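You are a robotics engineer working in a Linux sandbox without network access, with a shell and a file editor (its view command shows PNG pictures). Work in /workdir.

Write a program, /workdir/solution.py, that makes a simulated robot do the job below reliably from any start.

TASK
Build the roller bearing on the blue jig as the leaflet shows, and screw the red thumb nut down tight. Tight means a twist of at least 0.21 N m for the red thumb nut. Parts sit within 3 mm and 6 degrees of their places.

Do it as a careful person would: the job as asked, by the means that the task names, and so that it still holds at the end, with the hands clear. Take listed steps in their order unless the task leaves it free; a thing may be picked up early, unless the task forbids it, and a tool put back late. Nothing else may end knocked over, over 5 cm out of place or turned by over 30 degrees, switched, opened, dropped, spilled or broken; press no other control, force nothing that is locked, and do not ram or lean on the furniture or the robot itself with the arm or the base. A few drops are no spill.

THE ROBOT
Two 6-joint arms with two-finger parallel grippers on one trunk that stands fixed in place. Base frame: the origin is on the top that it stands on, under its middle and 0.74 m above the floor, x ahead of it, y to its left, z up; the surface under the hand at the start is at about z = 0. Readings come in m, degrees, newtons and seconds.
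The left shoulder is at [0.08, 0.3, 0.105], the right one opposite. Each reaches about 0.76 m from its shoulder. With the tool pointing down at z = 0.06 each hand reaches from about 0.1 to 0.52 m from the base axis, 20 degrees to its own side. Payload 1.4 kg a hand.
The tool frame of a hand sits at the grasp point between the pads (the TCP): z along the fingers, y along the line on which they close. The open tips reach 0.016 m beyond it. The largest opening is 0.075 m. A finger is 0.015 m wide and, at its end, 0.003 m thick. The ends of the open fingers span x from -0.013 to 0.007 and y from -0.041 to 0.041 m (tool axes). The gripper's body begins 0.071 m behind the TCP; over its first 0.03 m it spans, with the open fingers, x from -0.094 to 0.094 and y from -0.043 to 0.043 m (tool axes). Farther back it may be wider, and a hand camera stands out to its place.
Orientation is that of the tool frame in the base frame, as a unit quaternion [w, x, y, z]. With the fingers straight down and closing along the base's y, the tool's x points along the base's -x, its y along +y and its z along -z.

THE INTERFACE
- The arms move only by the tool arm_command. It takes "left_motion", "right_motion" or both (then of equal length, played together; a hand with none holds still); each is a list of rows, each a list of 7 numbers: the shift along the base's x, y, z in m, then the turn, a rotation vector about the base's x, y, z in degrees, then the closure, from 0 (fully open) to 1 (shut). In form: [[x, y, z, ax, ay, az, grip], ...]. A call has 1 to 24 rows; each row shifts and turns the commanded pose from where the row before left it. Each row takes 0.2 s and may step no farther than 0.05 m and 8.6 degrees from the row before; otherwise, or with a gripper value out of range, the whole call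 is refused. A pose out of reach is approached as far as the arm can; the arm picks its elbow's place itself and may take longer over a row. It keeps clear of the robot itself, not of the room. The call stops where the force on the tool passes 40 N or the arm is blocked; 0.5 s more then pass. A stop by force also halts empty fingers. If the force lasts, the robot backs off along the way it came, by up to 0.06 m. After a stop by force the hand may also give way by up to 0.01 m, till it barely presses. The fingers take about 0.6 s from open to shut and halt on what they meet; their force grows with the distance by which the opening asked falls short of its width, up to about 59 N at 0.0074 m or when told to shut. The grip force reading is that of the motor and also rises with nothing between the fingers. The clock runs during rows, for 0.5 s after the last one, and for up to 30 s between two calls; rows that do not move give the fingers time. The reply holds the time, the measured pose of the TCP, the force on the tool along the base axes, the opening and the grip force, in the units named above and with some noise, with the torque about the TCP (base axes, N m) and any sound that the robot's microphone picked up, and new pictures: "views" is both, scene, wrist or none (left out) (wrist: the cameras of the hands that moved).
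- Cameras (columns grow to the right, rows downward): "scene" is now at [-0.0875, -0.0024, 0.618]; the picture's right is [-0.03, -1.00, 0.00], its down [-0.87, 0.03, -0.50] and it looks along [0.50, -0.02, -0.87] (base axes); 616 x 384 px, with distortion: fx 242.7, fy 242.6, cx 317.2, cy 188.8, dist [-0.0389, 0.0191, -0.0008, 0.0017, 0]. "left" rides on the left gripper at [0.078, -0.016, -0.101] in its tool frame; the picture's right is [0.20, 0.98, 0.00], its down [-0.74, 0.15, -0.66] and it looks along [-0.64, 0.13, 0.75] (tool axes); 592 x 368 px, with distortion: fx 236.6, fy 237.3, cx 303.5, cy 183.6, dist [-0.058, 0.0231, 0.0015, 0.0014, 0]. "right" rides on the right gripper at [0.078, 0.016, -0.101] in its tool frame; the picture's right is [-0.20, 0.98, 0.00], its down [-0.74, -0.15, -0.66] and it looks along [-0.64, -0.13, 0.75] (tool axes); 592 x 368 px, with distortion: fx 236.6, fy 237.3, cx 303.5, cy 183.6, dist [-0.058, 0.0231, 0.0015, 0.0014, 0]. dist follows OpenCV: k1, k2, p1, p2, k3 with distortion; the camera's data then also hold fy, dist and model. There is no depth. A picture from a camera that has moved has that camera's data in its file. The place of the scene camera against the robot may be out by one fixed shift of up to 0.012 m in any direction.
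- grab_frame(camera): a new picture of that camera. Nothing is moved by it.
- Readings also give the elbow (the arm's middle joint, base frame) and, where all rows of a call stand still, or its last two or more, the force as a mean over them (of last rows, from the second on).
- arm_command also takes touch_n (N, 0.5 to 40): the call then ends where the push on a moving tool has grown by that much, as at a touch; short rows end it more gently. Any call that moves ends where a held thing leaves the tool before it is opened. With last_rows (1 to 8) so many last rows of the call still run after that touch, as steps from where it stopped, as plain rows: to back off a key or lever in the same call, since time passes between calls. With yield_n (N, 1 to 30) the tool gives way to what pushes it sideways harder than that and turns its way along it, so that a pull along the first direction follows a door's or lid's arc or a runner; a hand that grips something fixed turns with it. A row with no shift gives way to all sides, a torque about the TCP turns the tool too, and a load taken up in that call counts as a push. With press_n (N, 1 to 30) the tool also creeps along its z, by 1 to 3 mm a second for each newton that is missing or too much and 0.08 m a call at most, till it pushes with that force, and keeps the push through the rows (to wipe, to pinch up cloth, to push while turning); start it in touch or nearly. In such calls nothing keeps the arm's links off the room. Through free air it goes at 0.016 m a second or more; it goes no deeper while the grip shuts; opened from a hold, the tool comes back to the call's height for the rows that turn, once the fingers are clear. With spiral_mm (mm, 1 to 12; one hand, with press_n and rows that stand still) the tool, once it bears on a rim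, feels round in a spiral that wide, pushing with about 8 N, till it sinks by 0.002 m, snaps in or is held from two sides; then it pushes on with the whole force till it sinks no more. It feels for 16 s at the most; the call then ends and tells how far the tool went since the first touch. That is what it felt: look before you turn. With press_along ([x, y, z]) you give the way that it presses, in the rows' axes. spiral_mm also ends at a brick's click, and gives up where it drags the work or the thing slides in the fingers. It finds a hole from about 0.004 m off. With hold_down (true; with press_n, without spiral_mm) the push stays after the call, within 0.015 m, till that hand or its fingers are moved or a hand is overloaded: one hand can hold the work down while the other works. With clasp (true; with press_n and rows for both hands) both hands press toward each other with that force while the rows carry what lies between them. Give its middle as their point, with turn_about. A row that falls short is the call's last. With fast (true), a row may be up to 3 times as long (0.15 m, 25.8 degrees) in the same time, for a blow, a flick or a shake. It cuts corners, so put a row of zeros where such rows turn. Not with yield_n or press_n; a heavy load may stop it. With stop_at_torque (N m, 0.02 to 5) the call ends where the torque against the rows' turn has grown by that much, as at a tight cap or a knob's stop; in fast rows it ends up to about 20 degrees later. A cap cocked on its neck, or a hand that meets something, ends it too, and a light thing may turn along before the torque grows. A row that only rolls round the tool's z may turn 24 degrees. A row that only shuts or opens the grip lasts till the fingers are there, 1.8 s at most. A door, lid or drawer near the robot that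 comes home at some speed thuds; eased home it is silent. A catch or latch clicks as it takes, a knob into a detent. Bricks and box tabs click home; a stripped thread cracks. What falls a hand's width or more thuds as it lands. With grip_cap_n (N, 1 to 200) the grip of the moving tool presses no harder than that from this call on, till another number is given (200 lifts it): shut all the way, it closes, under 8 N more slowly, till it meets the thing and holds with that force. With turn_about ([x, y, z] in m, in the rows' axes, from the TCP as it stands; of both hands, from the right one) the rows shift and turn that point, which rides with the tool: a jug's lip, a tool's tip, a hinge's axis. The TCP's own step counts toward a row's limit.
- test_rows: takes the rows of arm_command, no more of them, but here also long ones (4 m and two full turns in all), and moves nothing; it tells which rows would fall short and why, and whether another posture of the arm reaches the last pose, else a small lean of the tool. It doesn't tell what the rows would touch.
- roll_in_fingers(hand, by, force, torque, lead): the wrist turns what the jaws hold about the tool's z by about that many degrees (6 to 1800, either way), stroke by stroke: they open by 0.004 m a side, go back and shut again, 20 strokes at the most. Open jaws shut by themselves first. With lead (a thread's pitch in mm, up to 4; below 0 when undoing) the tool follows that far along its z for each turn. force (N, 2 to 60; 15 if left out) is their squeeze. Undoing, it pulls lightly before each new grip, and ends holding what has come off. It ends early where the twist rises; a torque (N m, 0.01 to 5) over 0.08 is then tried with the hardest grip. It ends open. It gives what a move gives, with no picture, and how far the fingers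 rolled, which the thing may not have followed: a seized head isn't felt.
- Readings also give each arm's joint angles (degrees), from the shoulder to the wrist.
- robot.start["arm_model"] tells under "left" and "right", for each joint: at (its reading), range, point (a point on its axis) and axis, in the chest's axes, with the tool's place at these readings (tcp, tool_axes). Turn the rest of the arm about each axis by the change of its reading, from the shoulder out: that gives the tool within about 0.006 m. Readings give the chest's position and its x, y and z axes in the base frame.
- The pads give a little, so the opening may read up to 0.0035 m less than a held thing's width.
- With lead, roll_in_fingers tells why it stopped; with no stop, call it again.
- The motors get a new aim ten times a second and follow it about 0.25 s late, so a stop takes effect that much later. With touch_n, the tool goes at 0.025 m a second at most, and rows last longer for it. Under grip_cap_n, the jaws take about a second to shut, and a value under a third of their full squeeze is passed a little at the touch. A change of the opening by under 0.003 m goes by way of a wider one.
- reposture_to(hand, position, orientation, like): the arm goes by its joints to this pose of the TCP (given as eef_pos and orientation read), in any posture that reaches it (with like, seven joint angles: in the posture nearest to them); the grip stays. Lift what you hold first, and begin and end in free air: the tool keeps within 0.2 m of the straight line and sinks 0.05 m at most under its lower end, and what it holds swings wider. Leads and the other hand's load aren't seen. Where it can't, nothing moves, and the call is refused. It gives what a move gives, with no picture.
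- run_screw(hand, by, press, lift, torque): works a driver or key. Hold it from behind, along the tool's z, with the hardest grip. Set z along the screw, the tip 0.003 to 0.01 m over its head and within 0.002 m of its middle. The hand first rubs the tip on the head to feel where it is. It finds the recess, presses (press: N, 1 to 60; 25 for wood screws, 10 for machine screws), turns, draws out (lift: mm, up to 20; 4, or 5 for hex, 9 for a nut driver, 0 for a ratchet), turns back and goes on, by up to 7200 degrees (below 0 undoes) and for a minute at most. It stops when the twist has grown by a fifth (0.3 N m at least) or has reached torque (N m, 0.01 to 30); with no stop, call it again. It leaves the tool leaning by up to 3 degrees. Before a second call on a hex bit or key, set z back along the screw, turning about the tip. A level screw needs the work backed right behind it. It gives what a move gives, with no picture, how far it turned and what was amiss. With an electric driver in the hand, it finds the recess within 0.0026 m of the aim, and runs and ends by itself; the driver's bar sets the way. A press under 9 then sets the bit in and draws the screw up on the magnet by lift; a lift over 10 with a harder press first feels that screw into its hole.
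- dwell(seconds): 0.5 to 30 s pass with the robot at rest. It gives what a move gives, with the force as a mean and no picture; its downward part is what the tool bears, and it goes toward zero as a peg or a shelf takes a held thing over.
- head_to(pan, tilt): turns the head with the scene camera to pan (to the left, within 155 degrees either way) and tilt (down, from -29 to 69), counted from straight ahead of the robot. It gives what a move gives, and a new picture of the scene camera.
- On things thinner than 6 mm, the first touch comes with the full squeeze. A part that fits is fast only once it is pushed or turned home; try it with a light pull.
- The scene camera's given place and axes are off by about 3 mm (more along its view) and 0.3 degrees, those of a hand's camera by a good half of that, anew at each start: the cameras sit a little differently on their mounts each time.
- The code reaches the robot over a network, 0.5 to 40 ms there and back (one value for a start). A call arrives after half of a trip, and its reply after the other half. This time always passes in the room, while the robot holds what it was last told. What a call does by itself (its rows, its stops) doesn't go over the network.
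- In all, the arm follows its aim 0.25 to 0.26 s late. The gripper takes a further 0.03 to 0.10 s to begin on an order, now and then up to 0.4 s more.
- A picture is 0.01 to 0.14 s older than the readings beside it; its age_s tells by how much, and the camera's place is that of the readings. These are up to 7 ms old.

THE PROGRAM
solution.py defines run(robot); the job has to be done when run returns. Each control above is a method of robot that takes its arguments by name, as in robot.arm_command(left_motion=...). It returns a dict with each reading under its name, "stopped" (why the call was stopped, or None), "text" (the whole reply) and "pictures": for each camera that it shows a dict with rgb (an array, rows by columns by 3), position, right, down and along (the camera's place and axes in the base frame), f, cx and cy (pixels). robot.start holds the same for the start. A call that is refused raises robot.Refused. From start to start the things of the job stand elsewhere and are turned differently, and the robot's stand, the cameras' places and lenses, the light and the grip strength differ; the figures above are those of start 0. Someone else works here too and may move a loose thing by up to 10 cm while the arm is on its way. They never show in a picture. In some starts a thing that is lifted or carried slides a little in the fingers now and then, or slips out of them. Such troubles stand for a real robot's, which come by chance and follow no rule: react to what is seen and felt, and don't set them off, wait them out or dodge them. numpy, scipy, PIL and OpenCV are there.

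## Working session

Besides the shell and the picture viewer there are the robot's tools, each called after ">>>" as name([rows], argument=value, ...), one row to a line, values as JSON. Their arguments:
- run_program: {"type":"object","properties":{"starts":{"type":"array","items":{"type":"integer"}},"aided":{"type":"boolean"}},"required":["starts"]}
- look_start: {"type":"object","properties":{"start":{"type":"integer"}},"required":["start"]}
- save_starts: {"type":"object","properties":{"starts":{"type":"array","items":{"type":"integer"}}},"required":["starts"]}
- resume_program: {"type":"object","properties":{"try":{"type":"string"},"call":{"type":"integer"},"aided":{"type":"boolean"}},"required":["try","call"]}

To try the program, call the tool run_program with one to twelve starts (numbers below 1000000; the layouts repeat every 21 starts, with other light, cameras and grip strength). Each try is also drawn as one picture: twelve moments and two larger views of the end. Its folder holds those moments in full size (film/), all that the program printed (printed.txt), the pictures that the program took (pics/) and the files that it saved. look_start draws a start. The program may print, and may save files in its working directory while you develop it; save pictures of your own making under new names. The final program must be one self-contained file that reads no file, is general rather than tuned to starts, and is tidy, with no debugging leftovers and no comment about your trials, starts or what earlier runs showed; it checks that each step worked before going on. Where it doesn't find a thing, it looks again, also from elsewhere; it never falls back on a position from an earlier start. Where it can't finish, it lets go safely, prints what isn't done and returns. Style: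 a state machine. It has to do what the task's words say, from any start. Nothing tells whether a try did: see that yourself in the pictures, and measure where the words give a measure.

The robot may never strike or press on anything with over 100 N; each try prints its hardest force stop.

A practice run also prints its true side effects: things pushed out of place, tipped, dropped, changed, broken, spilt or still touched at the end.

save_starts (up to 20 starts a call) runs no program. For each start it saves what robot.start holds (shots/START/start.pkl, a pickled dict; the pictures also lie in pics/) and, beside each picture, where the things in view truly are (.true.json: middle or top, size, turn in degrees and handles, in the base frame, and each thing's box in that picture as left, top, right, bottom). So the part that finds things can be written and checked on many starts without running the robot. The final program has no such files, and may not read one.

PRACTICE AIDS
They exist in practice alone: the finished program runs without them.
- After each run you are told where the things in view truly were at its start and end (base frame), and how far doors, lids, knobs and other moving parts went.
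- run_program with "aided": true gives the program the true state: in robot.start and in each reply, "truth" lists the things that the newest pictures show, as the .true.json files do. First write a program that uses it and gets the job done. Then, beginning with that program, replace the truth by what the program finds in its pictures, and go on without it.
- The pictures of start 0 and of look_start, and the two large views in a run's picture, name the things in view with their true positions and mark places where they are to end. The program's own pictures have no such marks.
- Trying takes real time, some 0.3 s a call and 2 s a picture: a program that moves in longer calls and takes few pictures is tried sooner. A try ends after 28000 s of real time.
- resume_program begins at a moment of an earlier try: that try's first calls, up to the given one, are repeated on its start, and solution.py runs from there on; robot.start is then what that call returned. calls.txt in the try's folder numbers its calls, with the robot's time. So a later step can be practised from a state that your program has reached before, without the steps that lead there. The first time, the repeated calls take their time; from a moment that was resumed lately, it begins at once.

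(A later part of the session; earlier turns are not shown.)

View /workdir/v/b.png

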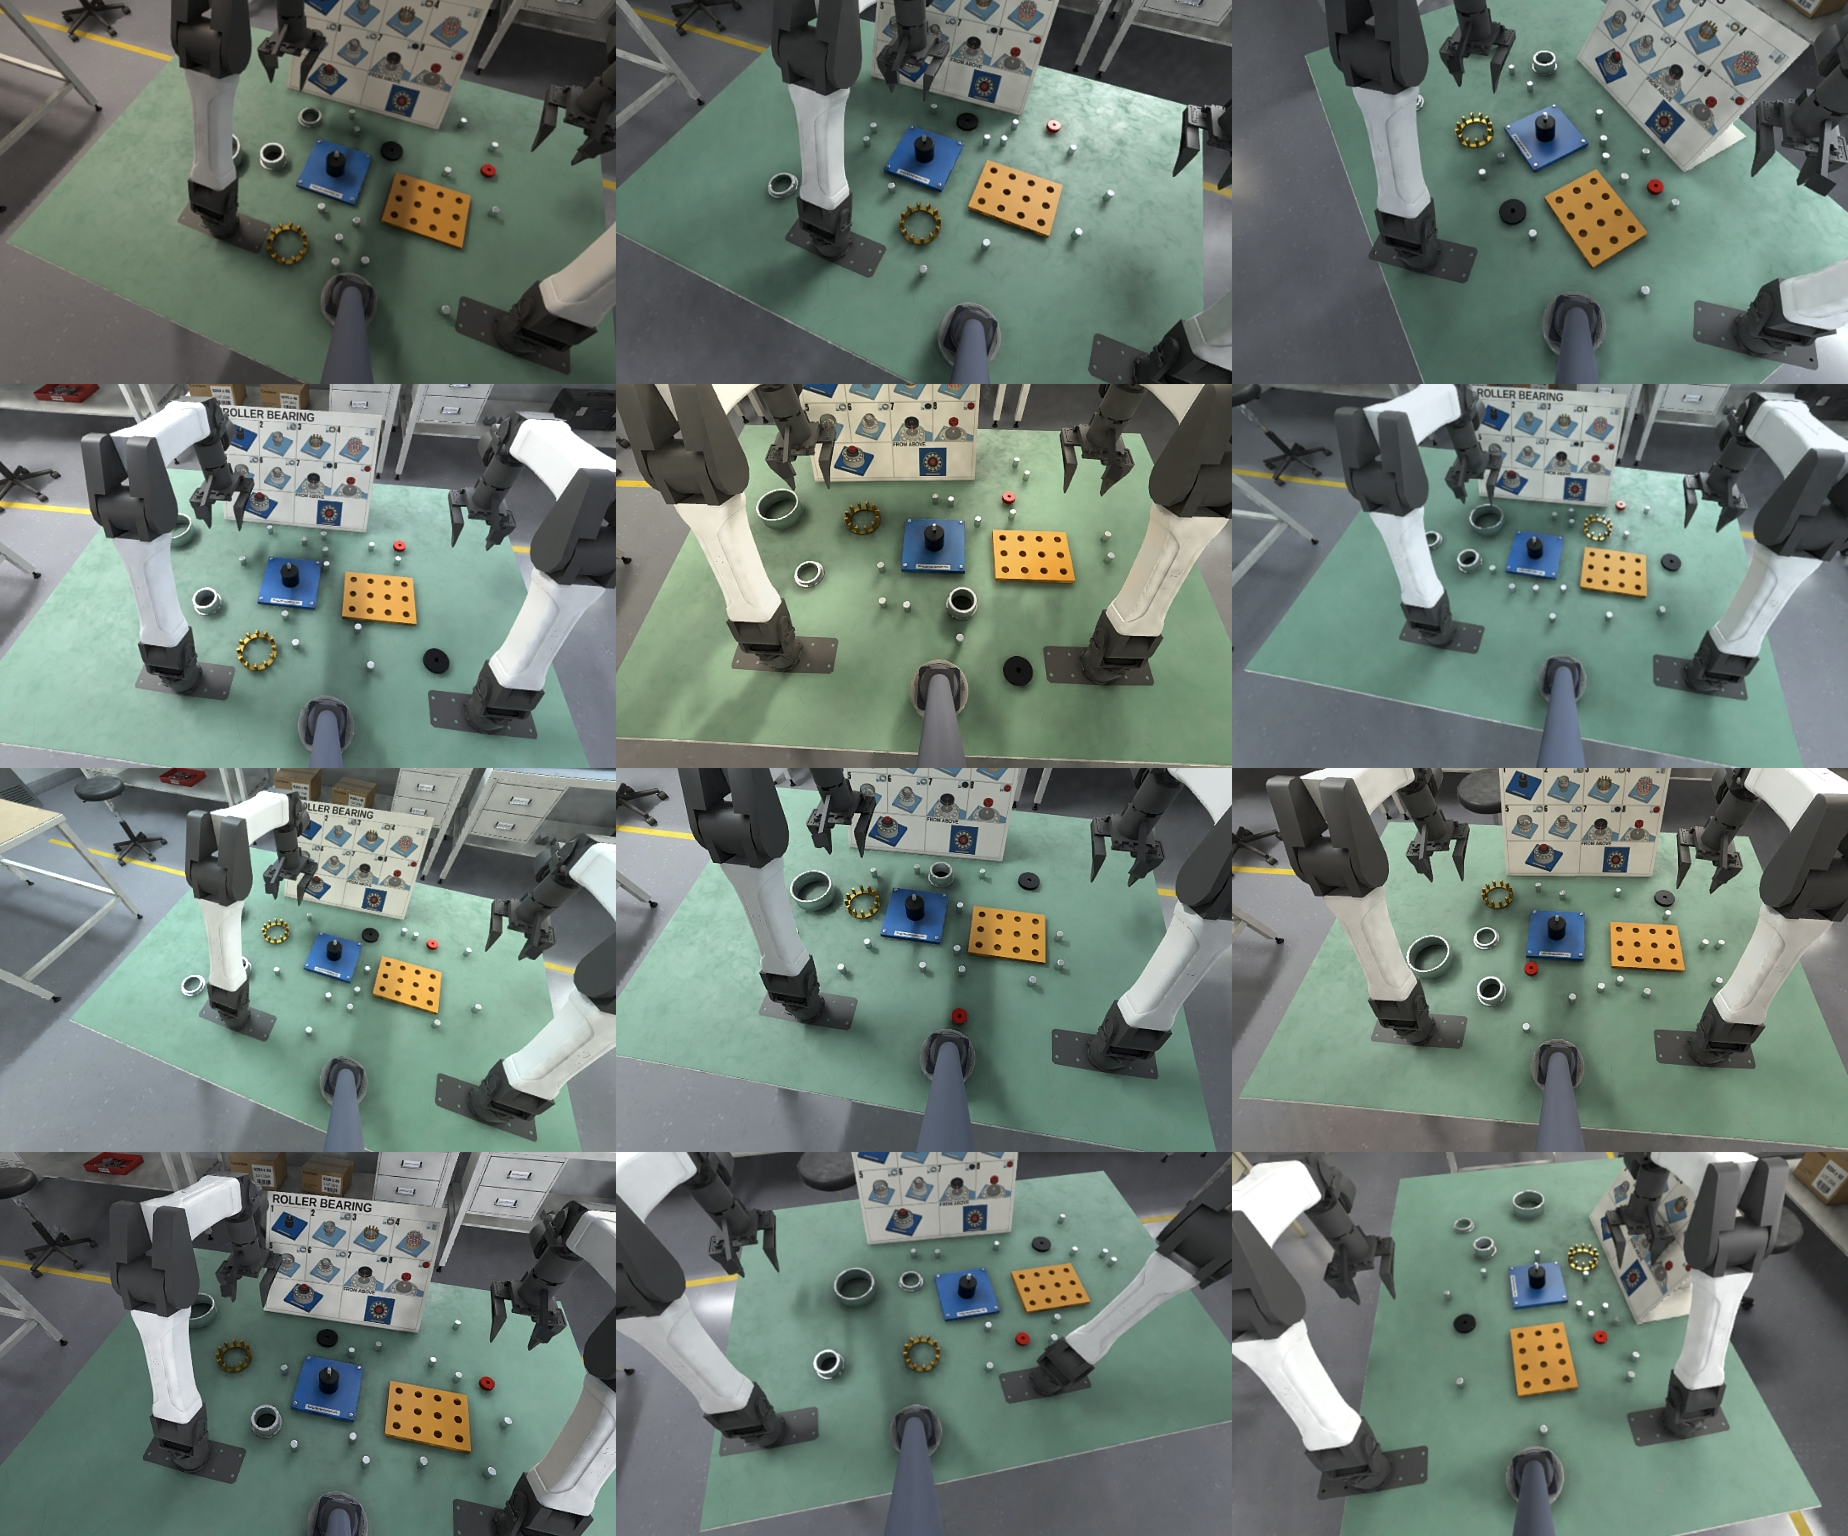

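```bash
cd /workdir; cat > solution.py <<'EOF'
import numpy as np, pickle
from scipy.spatial.transform import Rotation as Rot
def R_of(q): return Rot.from_quat([q[1],q[2],q[3],q[0]]).as_matrix()
DOWN=np.diag([-1.,1,-1])
def orient(yaw,pitch=0):
    return Rot.from_euler('z',yaw,degrees=True).as_matrix()@Rot.from_euler('y',-pitch,degrees=True).as_matrix()@DOWN
def run(robot):
    s=robot.start
    cmd={h:[np.array(s[h+'_eef_pos']),R_of(s[h+'_orientation'])] for h in('left','right')}
    log=[]
    def go(h,p,R,grip=0,views='wrist'):
        p=np.array(p,float)
        dp=p-cmd[h][0]; dr=np.degrees(Rot.from_matrix(R@cmd[h][1].T).as_rotvec())
        n=int(max(2,np.ceil(np.linalg.norm(dp)/0.035),np.ceil(np.linalg.norm(dr)/8)))
        rows=[[*(dp/n),*(dr/n),grip]]*n+[[0,0,0,0,0,0,grip]]*2
        kw={h+'_motion':rows}
        if views: kw['views']=views
        r=robot.arm_command(**kw)
        cmd[h]=[p,R]
        e=np.array(r[h+'_eef_pos'])-p
        print(h,p,'err',e.round(4),np.degrees(Rot.from_matrix(R_of(r[h+'_orientation'])@R.T).as_rotvec()).round(1),r['stopped'],r[h+'_ft_force'],r[h+'_joint angles'])
        log.append(r)
        return r
    r=go('left',[0.38,0.2,0.25],orient(0,20)); print(r['text'])
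    go('left',[0.42,0.17,0.22],orient(0,30))
    go('left',[0.42,0.05,0.22],orient(0,30))
    go('left',[0.42,0.0,0.25],orient(0,30))
    go('left',[0.40,0.1,0.14],orient(0,20))
    go('left',[0.28,0.08,0.13],orient(0,0),views='both')
    go('left',[0.28,0.08,0.10],orient(-45,0))
    go('left',[0.3,0.31,0.1],orient(0,0))
    go('left',[0.3,0.31,0.055],orient(0,0))
    go('left',[0.3,0.31,0.055],orient(0,0),grip=1)
    go('left',[0.3,0.31,0.055],orient(0,0),grip=0.5)
    go('left',[0.414,0.465,0.1],orient(20,0))
    go('left',[0.414,0.465,0.06],orient(20,0))
    go('left',[0.3,0.3,0.12],orient(0,0),views=None)
    go('left',[0.157,0.18,0.1],orient(-50,0))
    go('left',[0.157,0.18,0.06],orient(-50,0))
    go('left',[0.3,0.3,0.2],orient(0,0),views=None)
    go('left',[0.2,0.45,0.15],orient(45,0),views='both')
    go('right',[0.35,-0.28,0.05],orient(0,0))
    go('right',[0.264,-0.31,0.05],orient(0,0))
    r=robot.head_to(pan=0,tilt=35); log.append(r)
    print(robot.test_rows(right_motion=[[0.3,0,0,0,0,0,0],[0.3,0,0,0,0,0,0]]))
    pickle.dump(log,open('log.pkl','wb'))
EOF
```

```text
(no output)
```

>>> run_program(starts=[0])

```text
start 0: the program ran to its end; ended at 36 s after 22 calls; force stops 0; side effects: none; picture: runs/004_start0/film.png
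truly, at the start (base frame, m): bearing roller middle [0.371, 0.034, 0.013], turned -11.0 degrees; bearing roller middle [0.405, -0.027, 0.013], turned 166.0 degrees; bearing roller middle [0.161, -0.002, 0.013], turned 150.0 degrees; bearing roller middle [0.151, -0.265, 0.013], turned 159.0 degrees; bearing roller middle [0.386, -0.158, 0.013], turned 7.0 degrees; bearing roller middle [0.286, 0.178, 0.013], turned -119.0 degrees; bearing roller middle [0.143, -0.141, 0.013], turned 156.0 degrees; bearing roller middle [0.356, -0.216, 0.013], turned -36.0 degrees; bearing roller middle [0.521, -0.222, 0.013], turned 149.0 degrees; bearing roller middle [0.12, -0.034, 0.013], turned 118.0 degrees; bearing roller middle [0.264, -0.31, 0.013], turned -114.0 degrees; bearing roller middle [0.119, 0.108, 0.013], turned -142.0 degrees; ribbed inner ring middle [0.157, 0.18, 0.016], turned 170.0 degrees; brass cage middle [0.299, 0.31, 0.013], turned 5.0 degrees; wide outer ring middle [0.414, 0.465, 0.018], turned -38.0 degrees; clamp disc middle [0.41, 0.102, 0.005], turned -79.0 degrees
truly, at the end (base frame, m): bearing roller middle [0.371, 0.034, 0.013], turned -11.0 degrees; bearing roller middle [0.405, -0.027, 0.013], turned 166.0 degrees; bearing roller middle [0.161, -0.002, 0.013], turned 150.0 degrees; bearing roller middle [0.151, -0.265, 0.013], turned 159.0 degrees; bearing roller middle [0.386, -0.158, 0.013], turned 7.0 degrees; bearing roller middle [0.286, 0.178, 0.013], turned -119.0 degrees; bearing roller middle [0.143, -0.141, 0.013], turned 156.0 degrees; bearing roller middle [0.356, -0.216, 0.013], turned -36.0 degrees; bearing roller middle [0.521, -0.222, 0.013], turned 149.0 degrees; bearing roller middle [0.12, -0.034, 0.013], turned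 118.0 degrees; bearing roller middle [0.264, -0.31, 0.013], turned -114.0 degrees; bearing roller middle [0.119, 0.108, 0.013], turned -142.0 degrees; ribbed inner ring middle [0.157, 0.18, 0.016], turned 170.0 degrees; brass cage middle [0.307, 0.311, 0.013], turned 14.0 degrees; wide outer ring middle [0.403, 0.445, 0.018], turned -35.0 degrees; thin angle ring middle [0.192, 0.403, 0.007], turned 116.0 degrees
one [2.0, -1.6, 0.8] [27.5, 16.4, 0.0, 87.8, 59.1, 99.5, 26.5]
left [0.28 0.08 0.13] err [ 0.0076  0.0319 -0.0246] [ 0.5 -0.7 -0.7] None [1.3, -1.7, -0.4] [35.2, 12.5, 0.0, 95.0, 72.1, 90.7, 34.5]
left [0.28 0.08 0.1 ] err [ 0.0103  0.0288 -0.0031] [-2.5 -2.7  2. ] None [3.2, -0.3, 11.7] [40.1, 12.3, 0.0, 96.7, 67.2, 89.9, -2.9]
left [0.3  0.31 0.1 ] err [-0.002   0.0316 -0.0222] [-0.2 -0.2  0.6] None [-2.0, -0.2, -1.0] [-8.6, 3.7, 0.0, 111.5, 64.6, 89.7, -8.0]
left [0.3   0.31  0.055] err [ 0.0019  0.0322 -0.0147] [-0.2 -0.5  0.6] None [0.0, -0.7, 1.9] [-8.6, 6.6, 0.0, 117.2, 55.8, 89.7, -8.1]
left [0.3   0.31  0.055] err [ 0.0018  0.0326 -0.0148] [-0.1 -0.5  0.6] None [1.2, -0.4, 4.3] [-8.6, 6.6, 0.0, 117.2, 55.8, 89.8, -8.2]
left [0.3   0.31  0.055] err [ 0.0018  0.0323 -0.0149] [-0.1 -0.5  0.3] None [-0.5, -0.2, 1.0] [-8.6, 6.6, 0.0, 117.2, 55.8, 89.9, -8.2]
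left [0.414 0.465 0.1  ] err [-0.0003  0.0318 -0.0156] [ 0.6 -0.8 -0.8] None [-3.7, -2.1, -1.0] [-28.1, 40.8, 0.0, 58.3, 79.9, 90.1, -8.9]
left [0.414 0.465 0.06 ] err [ 0.0009  0.0327 -0.0078] [ 0.7 -1.  -0.8] None [0.5, 0.4, 1.2] [-28.1, 40.9, 0.0, 65.5, 72.4, 90.1, -8.9]
left [0.3  0.3  0.12] err [ 0.0065  0.036  -0.0201] [ 0.3 -1.  -0.5] None [0.7, 0.6, 0.5] [-6.9, 3.9, 0.0, 106.1, 69.0, 90.2, -7.4]
left [0.157 0.18  0.1  ] err [ 0.0097  0.0329 -0.0182] [-1.2 -0.4  0.4] None [1.2, -1.2, -0.2] [41.2, -20.8, 0.0, 131.1, 68.6, 89.5, -8.4]
left [0.157 0.18  0.06 ] err [0.0092 0.0324 0.022 ] [-1.1 -0.4  0.8] None [1.4, -0.5, 1.2] [41.3, -20.8, 0.0, 131.2, 68.6, 89.5, -7.7]
left [0.3 0.3 0.2] err [-0.0341  0.0035 -0.0234] [  0.2  -1.  -13. ] None [-1.8, -0.2, -2.5] [1.5, -5.0, 0.0, 97.4, 86.5, 90.1, -11.4]
left [0.2  0.45 0.15] err [-0.0354  0.0037 -0.0144] [  0.9  -0.3 -11.9] None [0.7, 0.1, 1.8] [-51.3, -10.6, 0.0, 111.6, 78.1, 90.3, -18.2]
right [ 0.35 -0.28  0.05] err [ 0.0001 -0.0004 -0.0029] [0.5 1.3 0.5] None [2.3, -0.3, 0.8] [3.1, 17.1, 0.0, 103.0, 61.1, 89.4, 2.7]
right [ 0.264 -0.31   0.05 ] err [-0.0001  0.0035  0.0003] [ 0.6  0.7 -0.6] None [2.1, 0.7, -0.1] [-2.0, -1.9, 0.0, 123.9, 58.7, 89.5, -1.3]
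{'stopped': None, 'text': 'right hand would fall short: row 1, 2 (row 1: joint 4 at its end (1 is at the shoulder); short by 0.052 m and 0.0 degrees; no clear posture reaches the last pose from here)', 'right hand would fall short': 'row 1, 2 (row 1: joint 4 at its end (1 is at the shoulder); short by 0.052 m and 0.0 degrees; no clear posture reaches the last pose from here)', 'pictures': {}}
```

```bash
cd /workdir; head -40 runs/004_start0/printed.txt; ls runs/004_start0 runs/004_start0/pics; head -8 runs/004_start0/calls.txt
```

```text
left [0.38 0.2  0.25] err [ 0.0043 -0.0031 -0.009 ] [-0.2  0.8 -0.8] None [1.7, -0.1, -1.2] [18.2, 13.8, 0.0, 61.2, 86.6, 95.4, 16.5]
time_s: 2.0
left_eef_pos: [0.3843, 0.1969, 0.241]
left_orientation: [0.167, 0.007, 0.986, -0.003]
left_ft_force: [1.7, -0.1, -1.2]
left_mean force: [0.35, -0.05, -0.47]
left_ft_torque: [0.01, -0.01, -0.02]
left_gripper_width: 0.075
left_finger_force: 0.1
left_joint angles: [18.2, 13.8, 0.0, 61.2, 86.6, 95.4, 16.5]
left_elbow: [0.1397, 0.2741, 0.3594]
right_eef_pos: [0.3986, -0.2937, 0.121]
right_orientation: [-0.009, 0.005, 1.0, 0.005]
right_ft_force: [-0.8, 0.7, -1.2]
right_mean force: [-0.06, 0.31, -0.15]
right_ft_torque: [-0.02, 0.0, 0.01]
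right_gripper_width: 0.0748
right_finger_force: 0.1
right_joint angles: [0.6, 25.9, 0.0, 73.8, 81.3, 89.3, 1.1]
right_elbow: [0.1931, -0.2978, 0.3438]
left joints allow a turn about the tool's z of: [140.0, -100.0]
chest position: [0.0001, -0.0002, 0.1052]
chest axes: [[1.0, 0.0, 0.0], [0.0, 1.0, 0.0], [0.0, 0.0, 1.0]]
head pan, tilt: [-1.9, 60.1]
left [0.42 0.17 0.22] err [-0.0001  0.0001 -0.0056] [ 0.3  1.9 -0.7] None [2.2, -1.2, 1.8] [22.1, 12.1, 0.0, 72.0, 69.5, 100.1, 18.9]
left [0.42 0.05 0.22] err [-0.0011  0.0002  0.003 ] [-0.8 -0.1 -0.9] None [-1.9, 2.8, -2.8] [38.2, 28.1, 0.0, 47.7, 79.0, 107.1, 33.6]
left [0.42 0.   0.25] err [ 0.0035  0.0309 -0.0139] [-1.8 -1.2 -0.9] None [-2.3, 2.7, -3.4] [39.9, 35.4, 0.0, 32.6, 85.8, 107.8, 35.2]
left [0.4  0.1  0.14] err [-0.0007  0.0324 -0.0263] [0.7 0.9 0.5] None [2.0, -1.6, 0.8] [27.5, 16.4, 0.0, 87.8, 59.1, 99.5, 26.5]
left [0.28 0.08 0.13] err [ 0.0076  0.0319 -0.0246] [ 0.5 -0.7 -0.7] None [1.3, -1.7, -0.4] [35.2, 12.5, 0.0, 95.0, 72.1, 90.7, 34.5]
left [0.28 0.08 0.1 ] err [ 0.0103  0.0288 -0.0031] [-2.5 -2.7  2. ] None [3.2, -0.3, 11.7] [40.1, 12.3, 0.0, 96.7, 67.2, 89.9, -2.9]
left [0.3  0.31 0.1 ] err [-0.002   0.0316 -0.0222] [-0.2 -0.2  0.6] None [-2.0, -0.2, -1.0] [-8.6, 3.7, 0.0, 111.5, 64.6, 89.7, -8.0]
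left [0.3   0.31  0.055] err [ 0.0019  0.0322 -0.0147] [-0.2 -0.5  0.6] None [0.0, -0.7, 1.9] [-8.6, 6.6, 0.0, 117.2, 55.8, 89.7, -8.1]
left [0.3   0.31  0.055] err [ 0.0018  0.0326 -0.0148] [-0.1 -0.5  0.6] None [1.2, -0.4, 4.3] [-8.6, 6.6, 0.0, 117.2, 55.8, 89.8, -8.2]
left [0.3   0.31  0.055] err [ 0.0018  0.0323 -0.0149] [-0.1 -0.5  0.3] None [-0.5, -0.2, 1.0] [-8.6, 6.6, 0.0, 117.2, 55.8, 89.9, -8.2]
left [0.414 0.465 0.1  ] err [-0.0003  0.0318 -0.0156] [ 0.6 -0.8 -0.8] None [-3.7, -2.1, -1.0] [-28.1, 40.8, 0.0, 58.3, 79.9, 90.1, -8.9]
left [0.414 0.465 0.06 ] err [ 0.0009  0.0327 -0.0078] [ 0.7 -1.  -0.8] None [0.5, 0.4, 1.2] [-28.1, 40.9, 0.0, 65.5, 72.4, 90.1, -8.9]
left [0.3  0.3  0.12] err [ 0.0065  0.036  -0.0201] [ 0.3 -1.  -0.5] None [0.7, 0.6, 0.5] [-6.9, 3.9, 0.0, 106.1, 69.0, 90.2, -7.4]
left [0.157 0.18  0.1  ] err [ 0.0097  0.0329 -0.0182] [-1.2 -0.4  0.4] None [1.2, -1.2, -0.2] [41.2, -20.8, 0.0, 131.1, 68.6, 89.5, -8.4]
left [0.157 0.18  0.06 ] err [0.0092 0.0324 0.022 ] [-1.1 -0.4  0.8] None [1.4, -0.5, 1.2] [41.3, -20.8, 0.0, 131.2, 68.6, 89.5, -7.7]
left [0.3 0.3 0.2] err [-0.0341  0.0035 -0.0234] [  0.2  -1.  -13. ] None [-1.8, -0.2, -2.5] [1.5, -5.0, 0.0, 97.4, 86.5, 90.1, -11.4]
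runs/004_start0:
calls.txt
film
film.png
log.pkl
pics
printed.txt
solution.py

runs/004_start0/pics:
000_left.json
000_left.png
000_right.json
000_right.png
000_scene.json
000_scene.png
001_left.json
001_left.png
002_left.json
002_left.png
003_left.json
003_left.png
005_left.json
005_left.png
006_left.json
006_left.png
007_left.json
007_left.png
007_scene.json
007_scene.png
008_left.json
008_left.png
009_left.json
009_left.png
010_left.json
010_left.png
012_left.json
012_left.png
013_left.json
013_left.png
014_left.json
014_left.png
016_left.json
016_left.png
018_left.json
018_left.png
020_left.json
020_left.png
022_left.json
022_left.png
022_scene.json
022_scene.png
023_right.json
023_right.png
024_right.json
024_right.png
025_scene.json
025_scene.png
1 2.0 s arm_command
2 3.3 s arm_command
3 5.1 s arm_command
4 5.8 s arm_command
5 7.8 s arm_command
6 9.5 s arm_command
7 11.7 s arm_command
8 14.1 s arm_command
```

View /workdir/runs/004_start0/film.png

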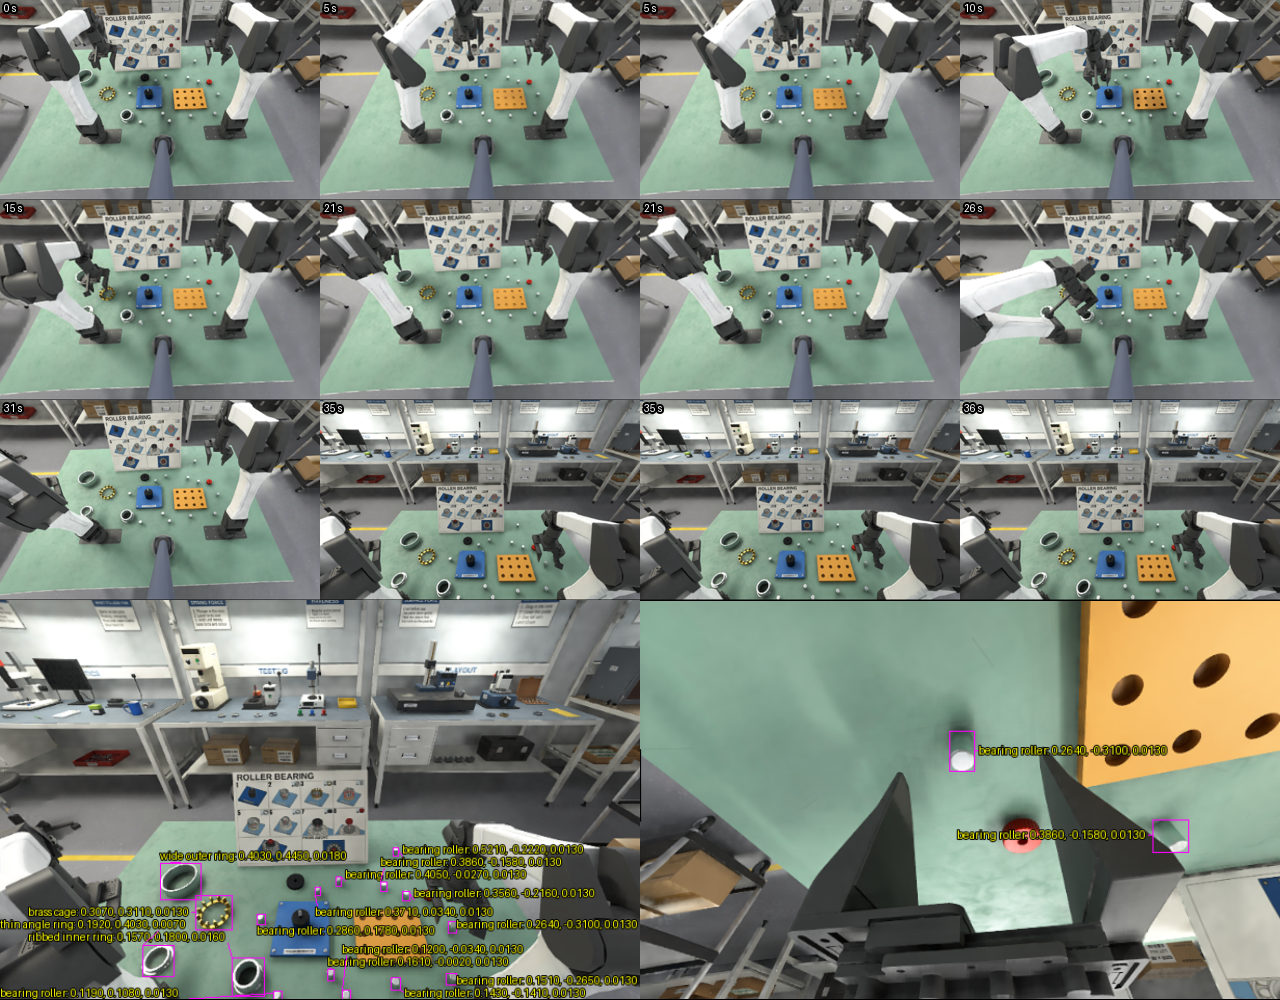

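```bash
cd /workdir; cat > mont.py <<'EOF'
import sys,cv2,numpy as np
def mont(files,out,cols=3,scale=1.0,rot=False,crop=None):
    ims=[]
    for f in files:
        im=cv2.imread(f) if isinstance(f,str) else f
        if crop: im=im[crop[1]:crop[3],crop[0]:crop[2]]
        if rot: im=im[::-1,::-1]
        im=cv2.resize(im,None,fx=scale,fy=scale,interpolation=cv2.INTER_CUBIC)
        if isinstance(f,str): cv2.putText(im,f.split('/')[-1],(4,14),0,0.5,(0,255,255),1)
        ims.append(im)
    h=max(i.shape[0] for i in ims); w=max(i.shape[1] for i in ims)
    ims=[cv2.copyMakeBorder(i,0,h-i.shape[0],0,w-i.shape[1],0) for i in ims]
    while len(ims)%cols: ims.append(np.zeros_like(ims[0]))
    cv2.imwrite(out,np.vstack([np.hstack(ims[i:i+cols]) for i in range(0,len(ims),cols)]))
EOF
python3 -c "
from mont import *
d='runs/004_start0/pics/'
mont([d+f'{i:03d}_left.png' for i in (1,2,3,5)],'v/a.png',2,1.6,True)
mont([d+f'{i:03d}_left.png' for i in (7,8,9,10,12,14,16,18,20,22)]+[d+'023_right.png',d+'024_right.png'],'v/b.png',3,1.0,True)
"
```

```text
(no output)
```

View /workdir/v/a.png

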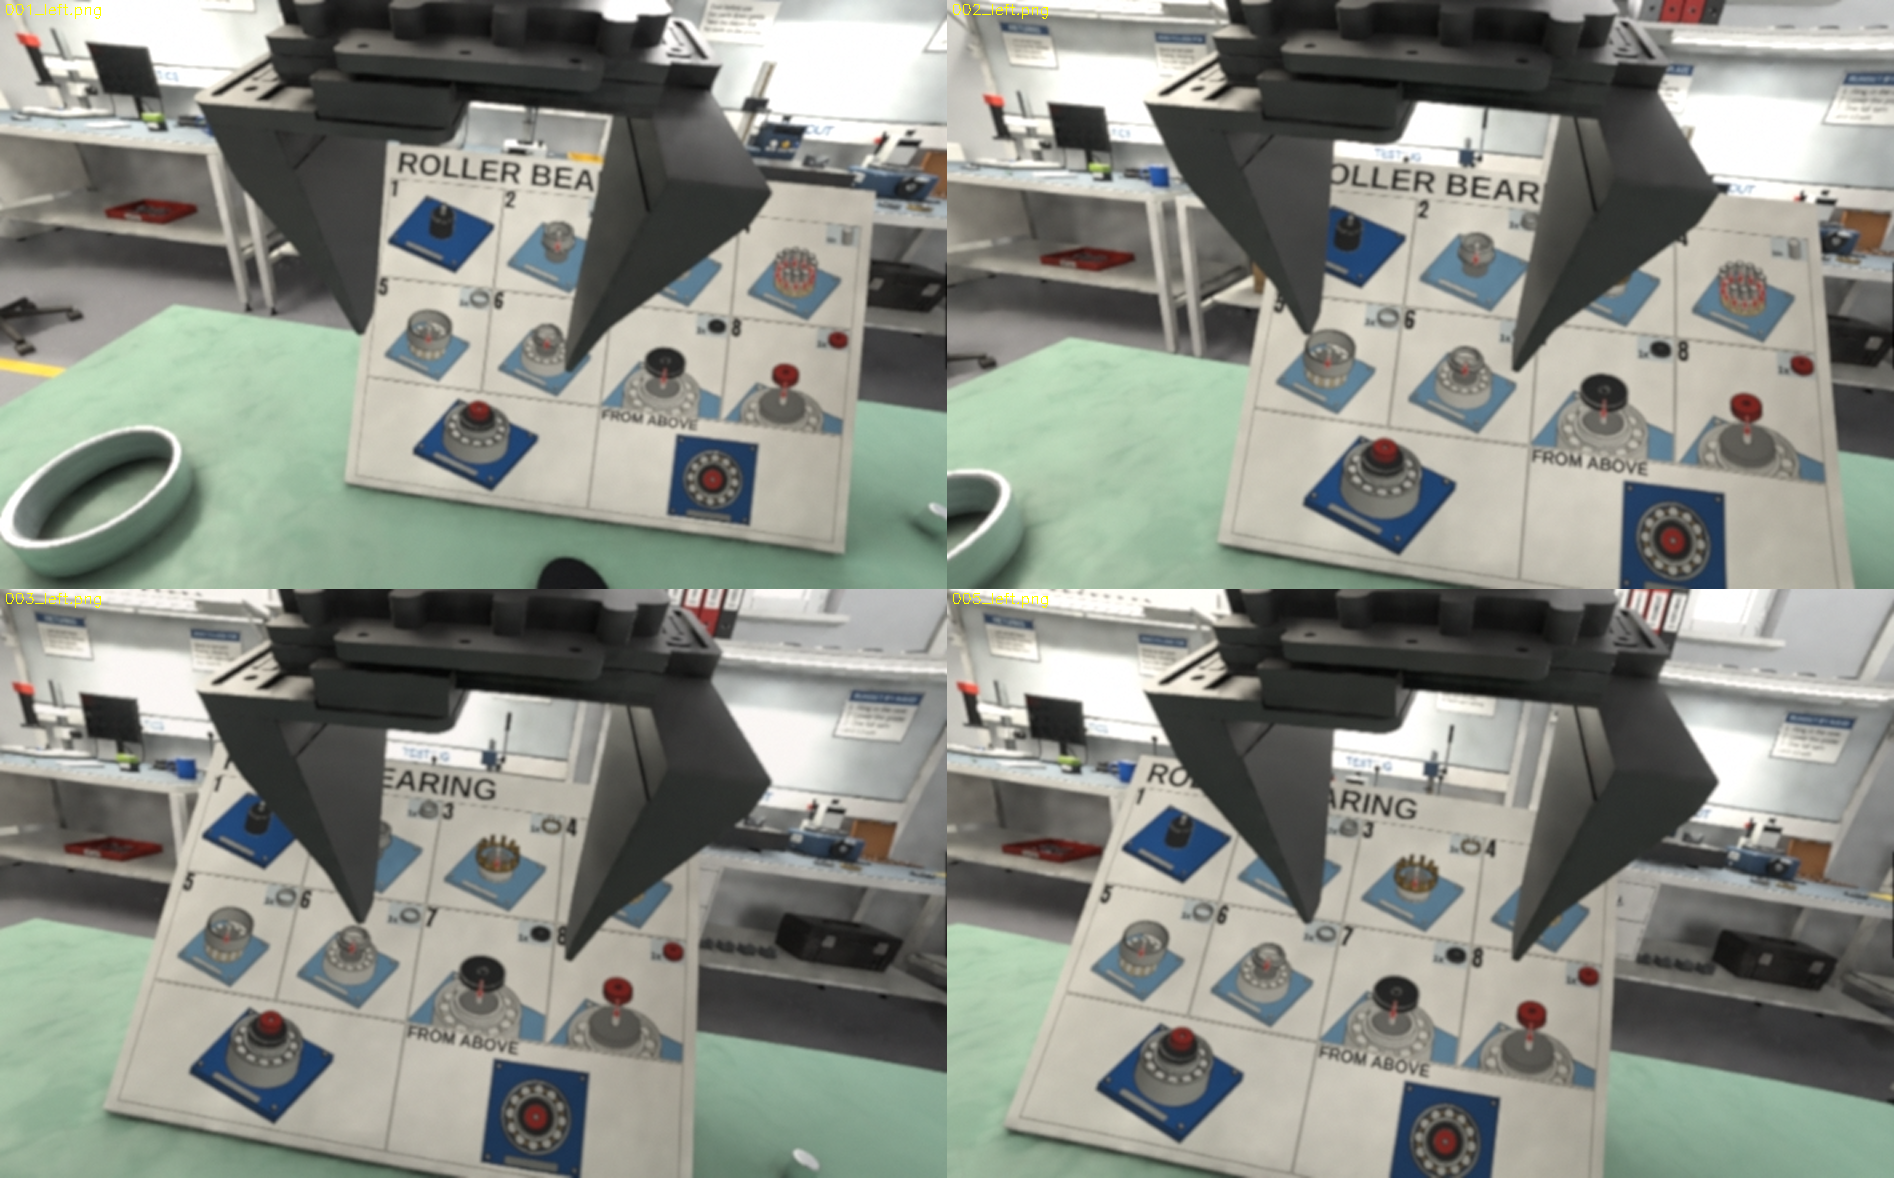

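View /workdir/v/b.png

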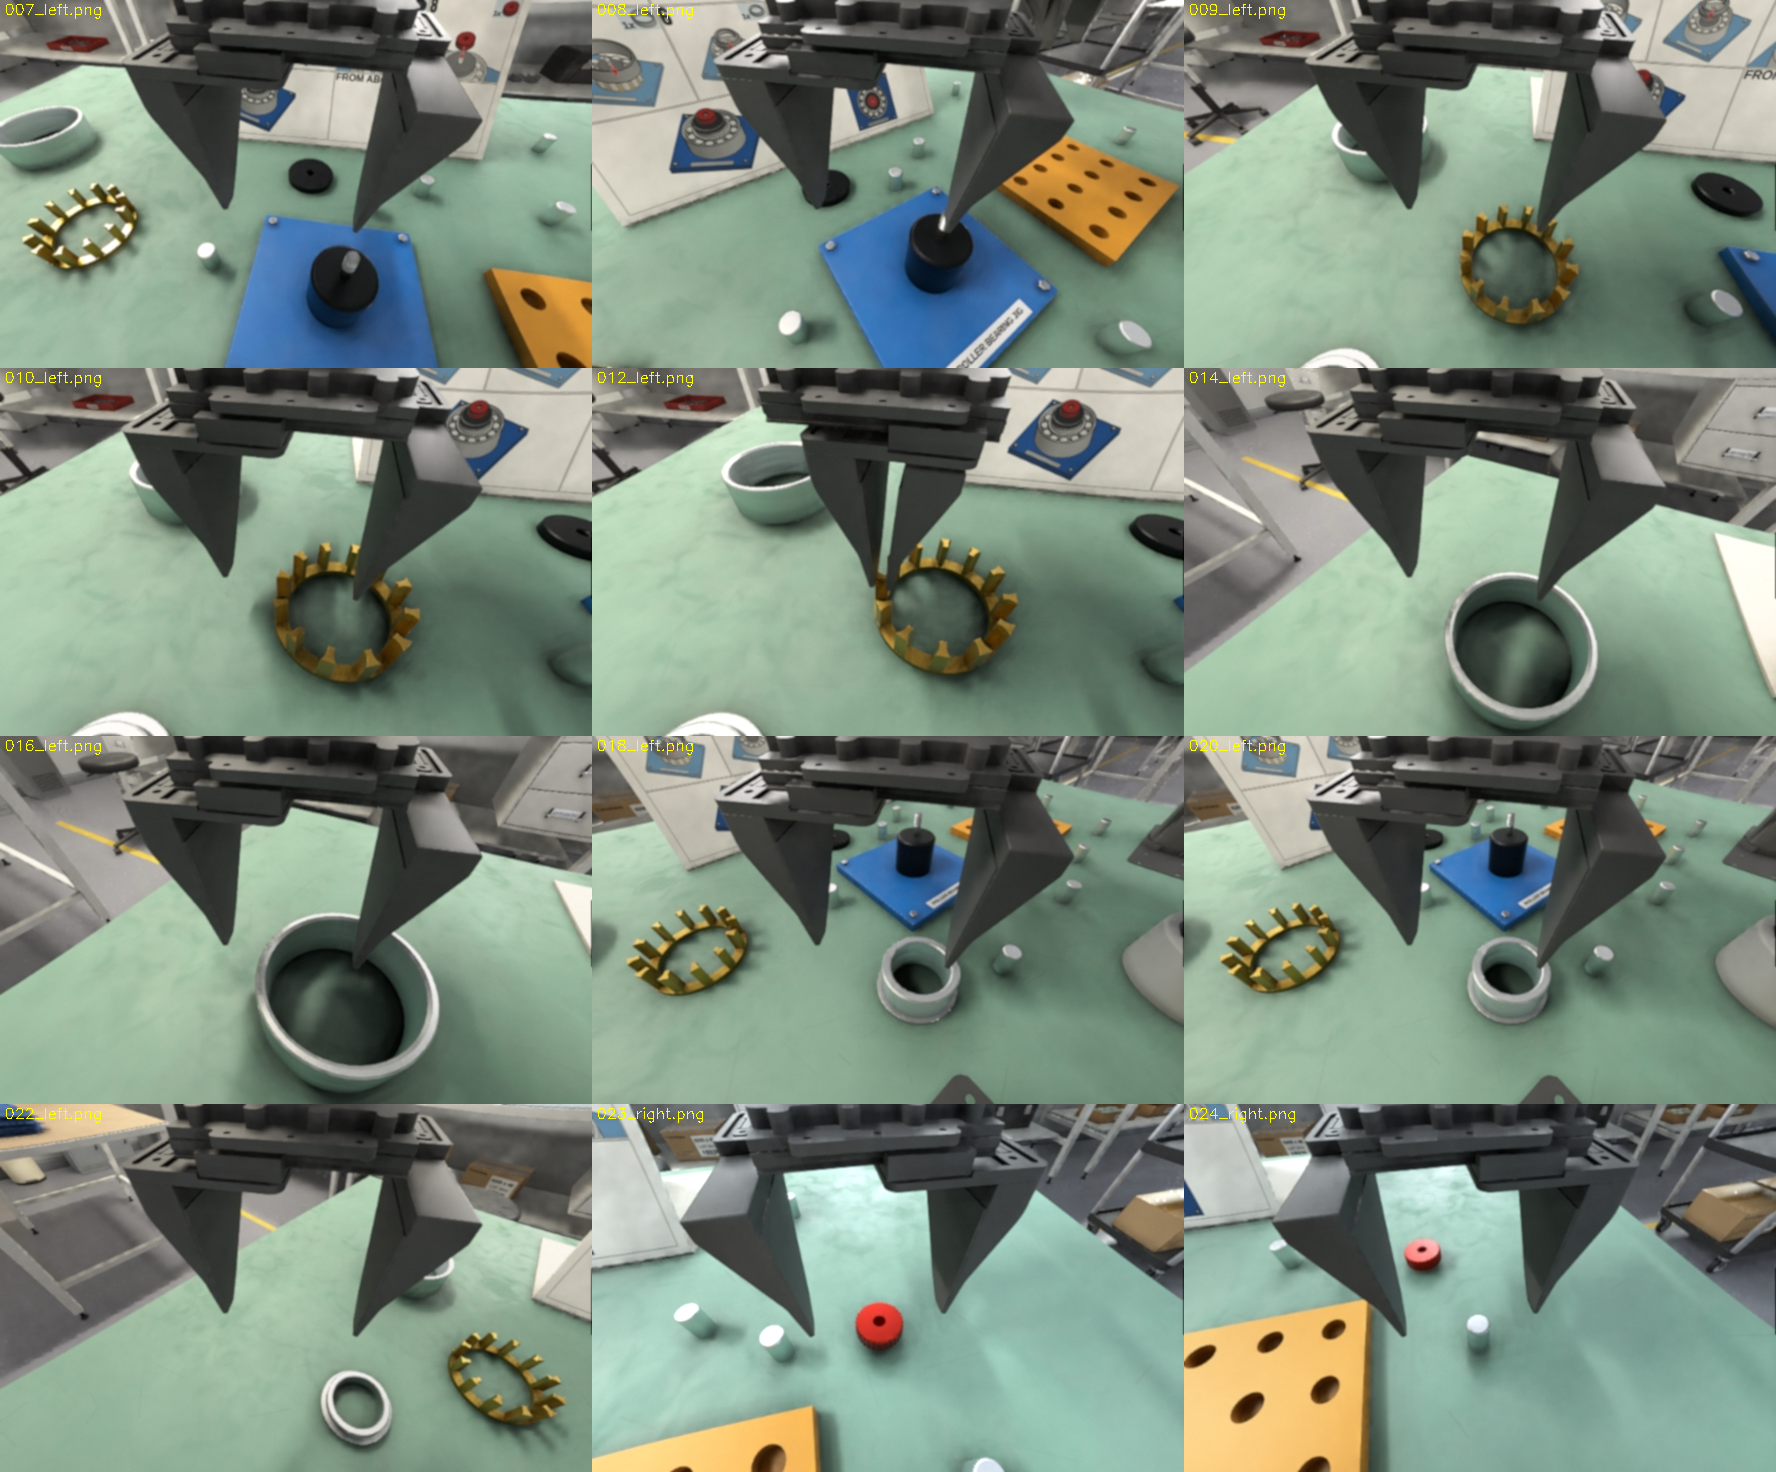

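```bash
cd /workdir; python3 -c "
import pickle,numpy as np
L=pickle.load(open('runs/004_start0/log.pkl','rb'))
for i in (3,15,16): print([l for l in L[i]['text'].split('\n') if not l.startswith(('right_','chest'))])
np.set_printoptions(precision=4,suppress=True,linewidth=200)
from scipy.spatial.transform import Rotation as Rot
for s in (0,1,2,4):
  d=pickle.load(open(f'shots/{s}/start.pkl','rb'))
  for h in ('left','right'):
    m=d['arm_model'][h]
    P=[np.array(p) for p in m['point']]; A=[np.array(a) for a in m['axis']]; t=np.array(m['tcp']); R=np.array(m['tool_axes']).T
    zero=[0,0,0,90,0,90,0]
    for j in (6,5,4,3,1,0):
        r=Rot.from_rotvec(A[j]/np.linalg.norm(A[j])*np.radians(zero[j]-m['at'][j])).as_matrix()
        for k in range(j+1,7): P[k]=P[j]+r@(P[k]-P[j]); A[k]=r@A[k]
        t=P[j]+r@(t-P[j]); R=r@R
    print(s,h,np.array(P)[[0,1,3,4,5,6]].ravel(),t)
    if s==0: print(np.array(A)[[0,1,3,4,5,6]].ravel(),R.ravel())
"
```

```text
['time_s: 5.8', 'left_eef_pos: [0.4235, 0.0309, 0.2361]', 'left_orientation: [0.269, 0.004, 0.963, -0.017]', 'left_ft_force: [-2.3, 2.7, -3.4]', 'left_ft_torque: [-0.01, -0.04, -0.02]', 'left_gripper_width: 0.075', 'left_finger_force: 0.1', 'left_joint angles: [39.9, 35.4, 0.0, 32.6, 85.8, 107.8, 35.2]', 'left_elbow: [0.1919, 0.1888, 0.3205]', 'left hand out of reach, approached as far as the arm can: row 1 (row 1: joint 4 at its end (1 is at the shoulder); short by 0.009 m and 0.0 degrees)', "left joints allow a turn about the tool's z of: [0.0, -80.0]", 'head pan, tilt: [-1.9, 60.1]']
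['time_s: 27.1', 'left_eef_pos: [0.1662, 0.2124, 0.082]', 'left_orientation: [0.007, 0.416, 0.909, -0.007]', 'left_ft_force: [1.4, -0.5, 1.2]', 'left_ft_torque: [-0.01, -0.02, -0.02]', 'left_gripper_width: 0.0751', 'left_finger_force: 0.1', 'left_joint angles: [41.3, -20.8, 0.0, 131.2, 68.6, 89.5, -7.7]', 'left_elbow: [0.004, 0.35, 0.351]', "left hand out of reach, approached as far as the arm can: row 1 (row 1: the arm would meet the robot's body; short by 0.02 m and 0.0 degrees)", "left joints allow a turn about the tool's z of: [100.0, -120.0]", 'head pan, tilt: [-1.9, 60.1]']
['time_s: 28.9', 'left_eef_pos: [0.2659, 0.3035, 0.1766]', 'left_orientation: [0.009, 0.113, 0.994, 0.002]', 'left_ft_force: [-1.8, -0.2, -2.5]', 'left_ft_torque: [0.01, -0.02, 0.0]', 'left_gripper_width: 0.0751', 'left_finger_force: 0.0', 'left_joint angles: [1.5, -5.0, 0.0, 97.4, 86.5, 90.1, -11.4]', 'left_elbow: [0.0554, 0.3031, 0.3691]', 'left hand out of reach, approached as far as the arm can: row 6 (row 6: joint 4 at its end (1 is at the shoulder); short by 0.031 m and 7.0 degrees)', "left joints allow a turn about the tool's z of: [50.0, -70.0]", 'head pan, tilt: [-1.9, 60.1]']
0 left [ 0.06    0.3    -0.0409  0.08    0.3     0.      0.08    0.3     0.264   0.325   0.3     0.324   0.3989  0.3     0.3635  0.4343  0.2999  0.324 ] [0.5653 0.2999 0.28  ]
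[ 0.      0.     -1.      0.0001  1.      0.      0.0001  1.      0.      0.0001  1.      0.      0.     -0.      1.     -1.      0.0002  0.    ] [-0.0001  0.0001  1.     -0.      1.     -0.0002 -1.0001  0.0001 -0.    ]
0 right [ 0.06   -0.3    -0.0409  0.08   -0.3     0.      0.08   -0.3     0.264   0.325  -0.2999  0.324   0.399  -0.3     0.3635  0.4343 -0.3     0.324 ] [ 0.5652 -0.3     0.28  ]
[ 0.      0.      1.      0.      1.      0.      0.      1.     -0.      0.      1.     -0.     -0.0002 -0.     -1.      1.     -0.     -0.0002] [-0.0003  0.      1.     -0.      1.     -0.     -1.     -0.     -0.0002]
1 left [ 0.06    0.3    -0.0409  0.08    0.3     0.      0.08    0.2999  0.264   0.325   0.3     0.324   0.3989  0.3     0.3635  0.4343  0.3     0.3241] [0.5653 0.3    0.2801]
1 right [ 0.06   -0.3    -0.0409  0.08   -0.3     0.      0.08   -0.3     0.2641  0.3249 -0.3     0.324   0.3989 -0.3     0.3636  0.4341 -0.3     0.3241] [ 0.5652 -0.3     0.28  ]
2 left [ 0.06    0.3    -0.0409  0.08    0.2999  0.      0.08    0.3     0.264   0.325   0.3     0.3241  0.3991  0.3     0.3635  0.4344  0.3     0.324 ] [0.5653 0.2999 0.28  ]
2 right [ 0.06   -0.3    -0.0409  0.08   -0.2999  0.      0.08   -0.3     0.264   0.325  -0.3     0.324   0.399  -0.3     0.3636  0.4343 -0.3     0.324 ] [ 0.5653 -0.3     0.28  ]
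4 left [ 0.06    0.3    -0.0409  0.08    0.3    -0.      0.08    0.3     0.264   0.325   0.3     0.324   0.3989  0.3001  0.3635  0.4343  0.3     0.3241] [0.5652 0.3    0.28  ]
4 right [ 0.06   -0.3    -0.0409  0.08   -0.3     0.      0.08   -0.3     0.2641  0.325  -0.3     0.324   0.399  -0.3     0.3635  0.4343 -0.3     0.324 ] [ 0.5653 -0.3     0.28  ]
```

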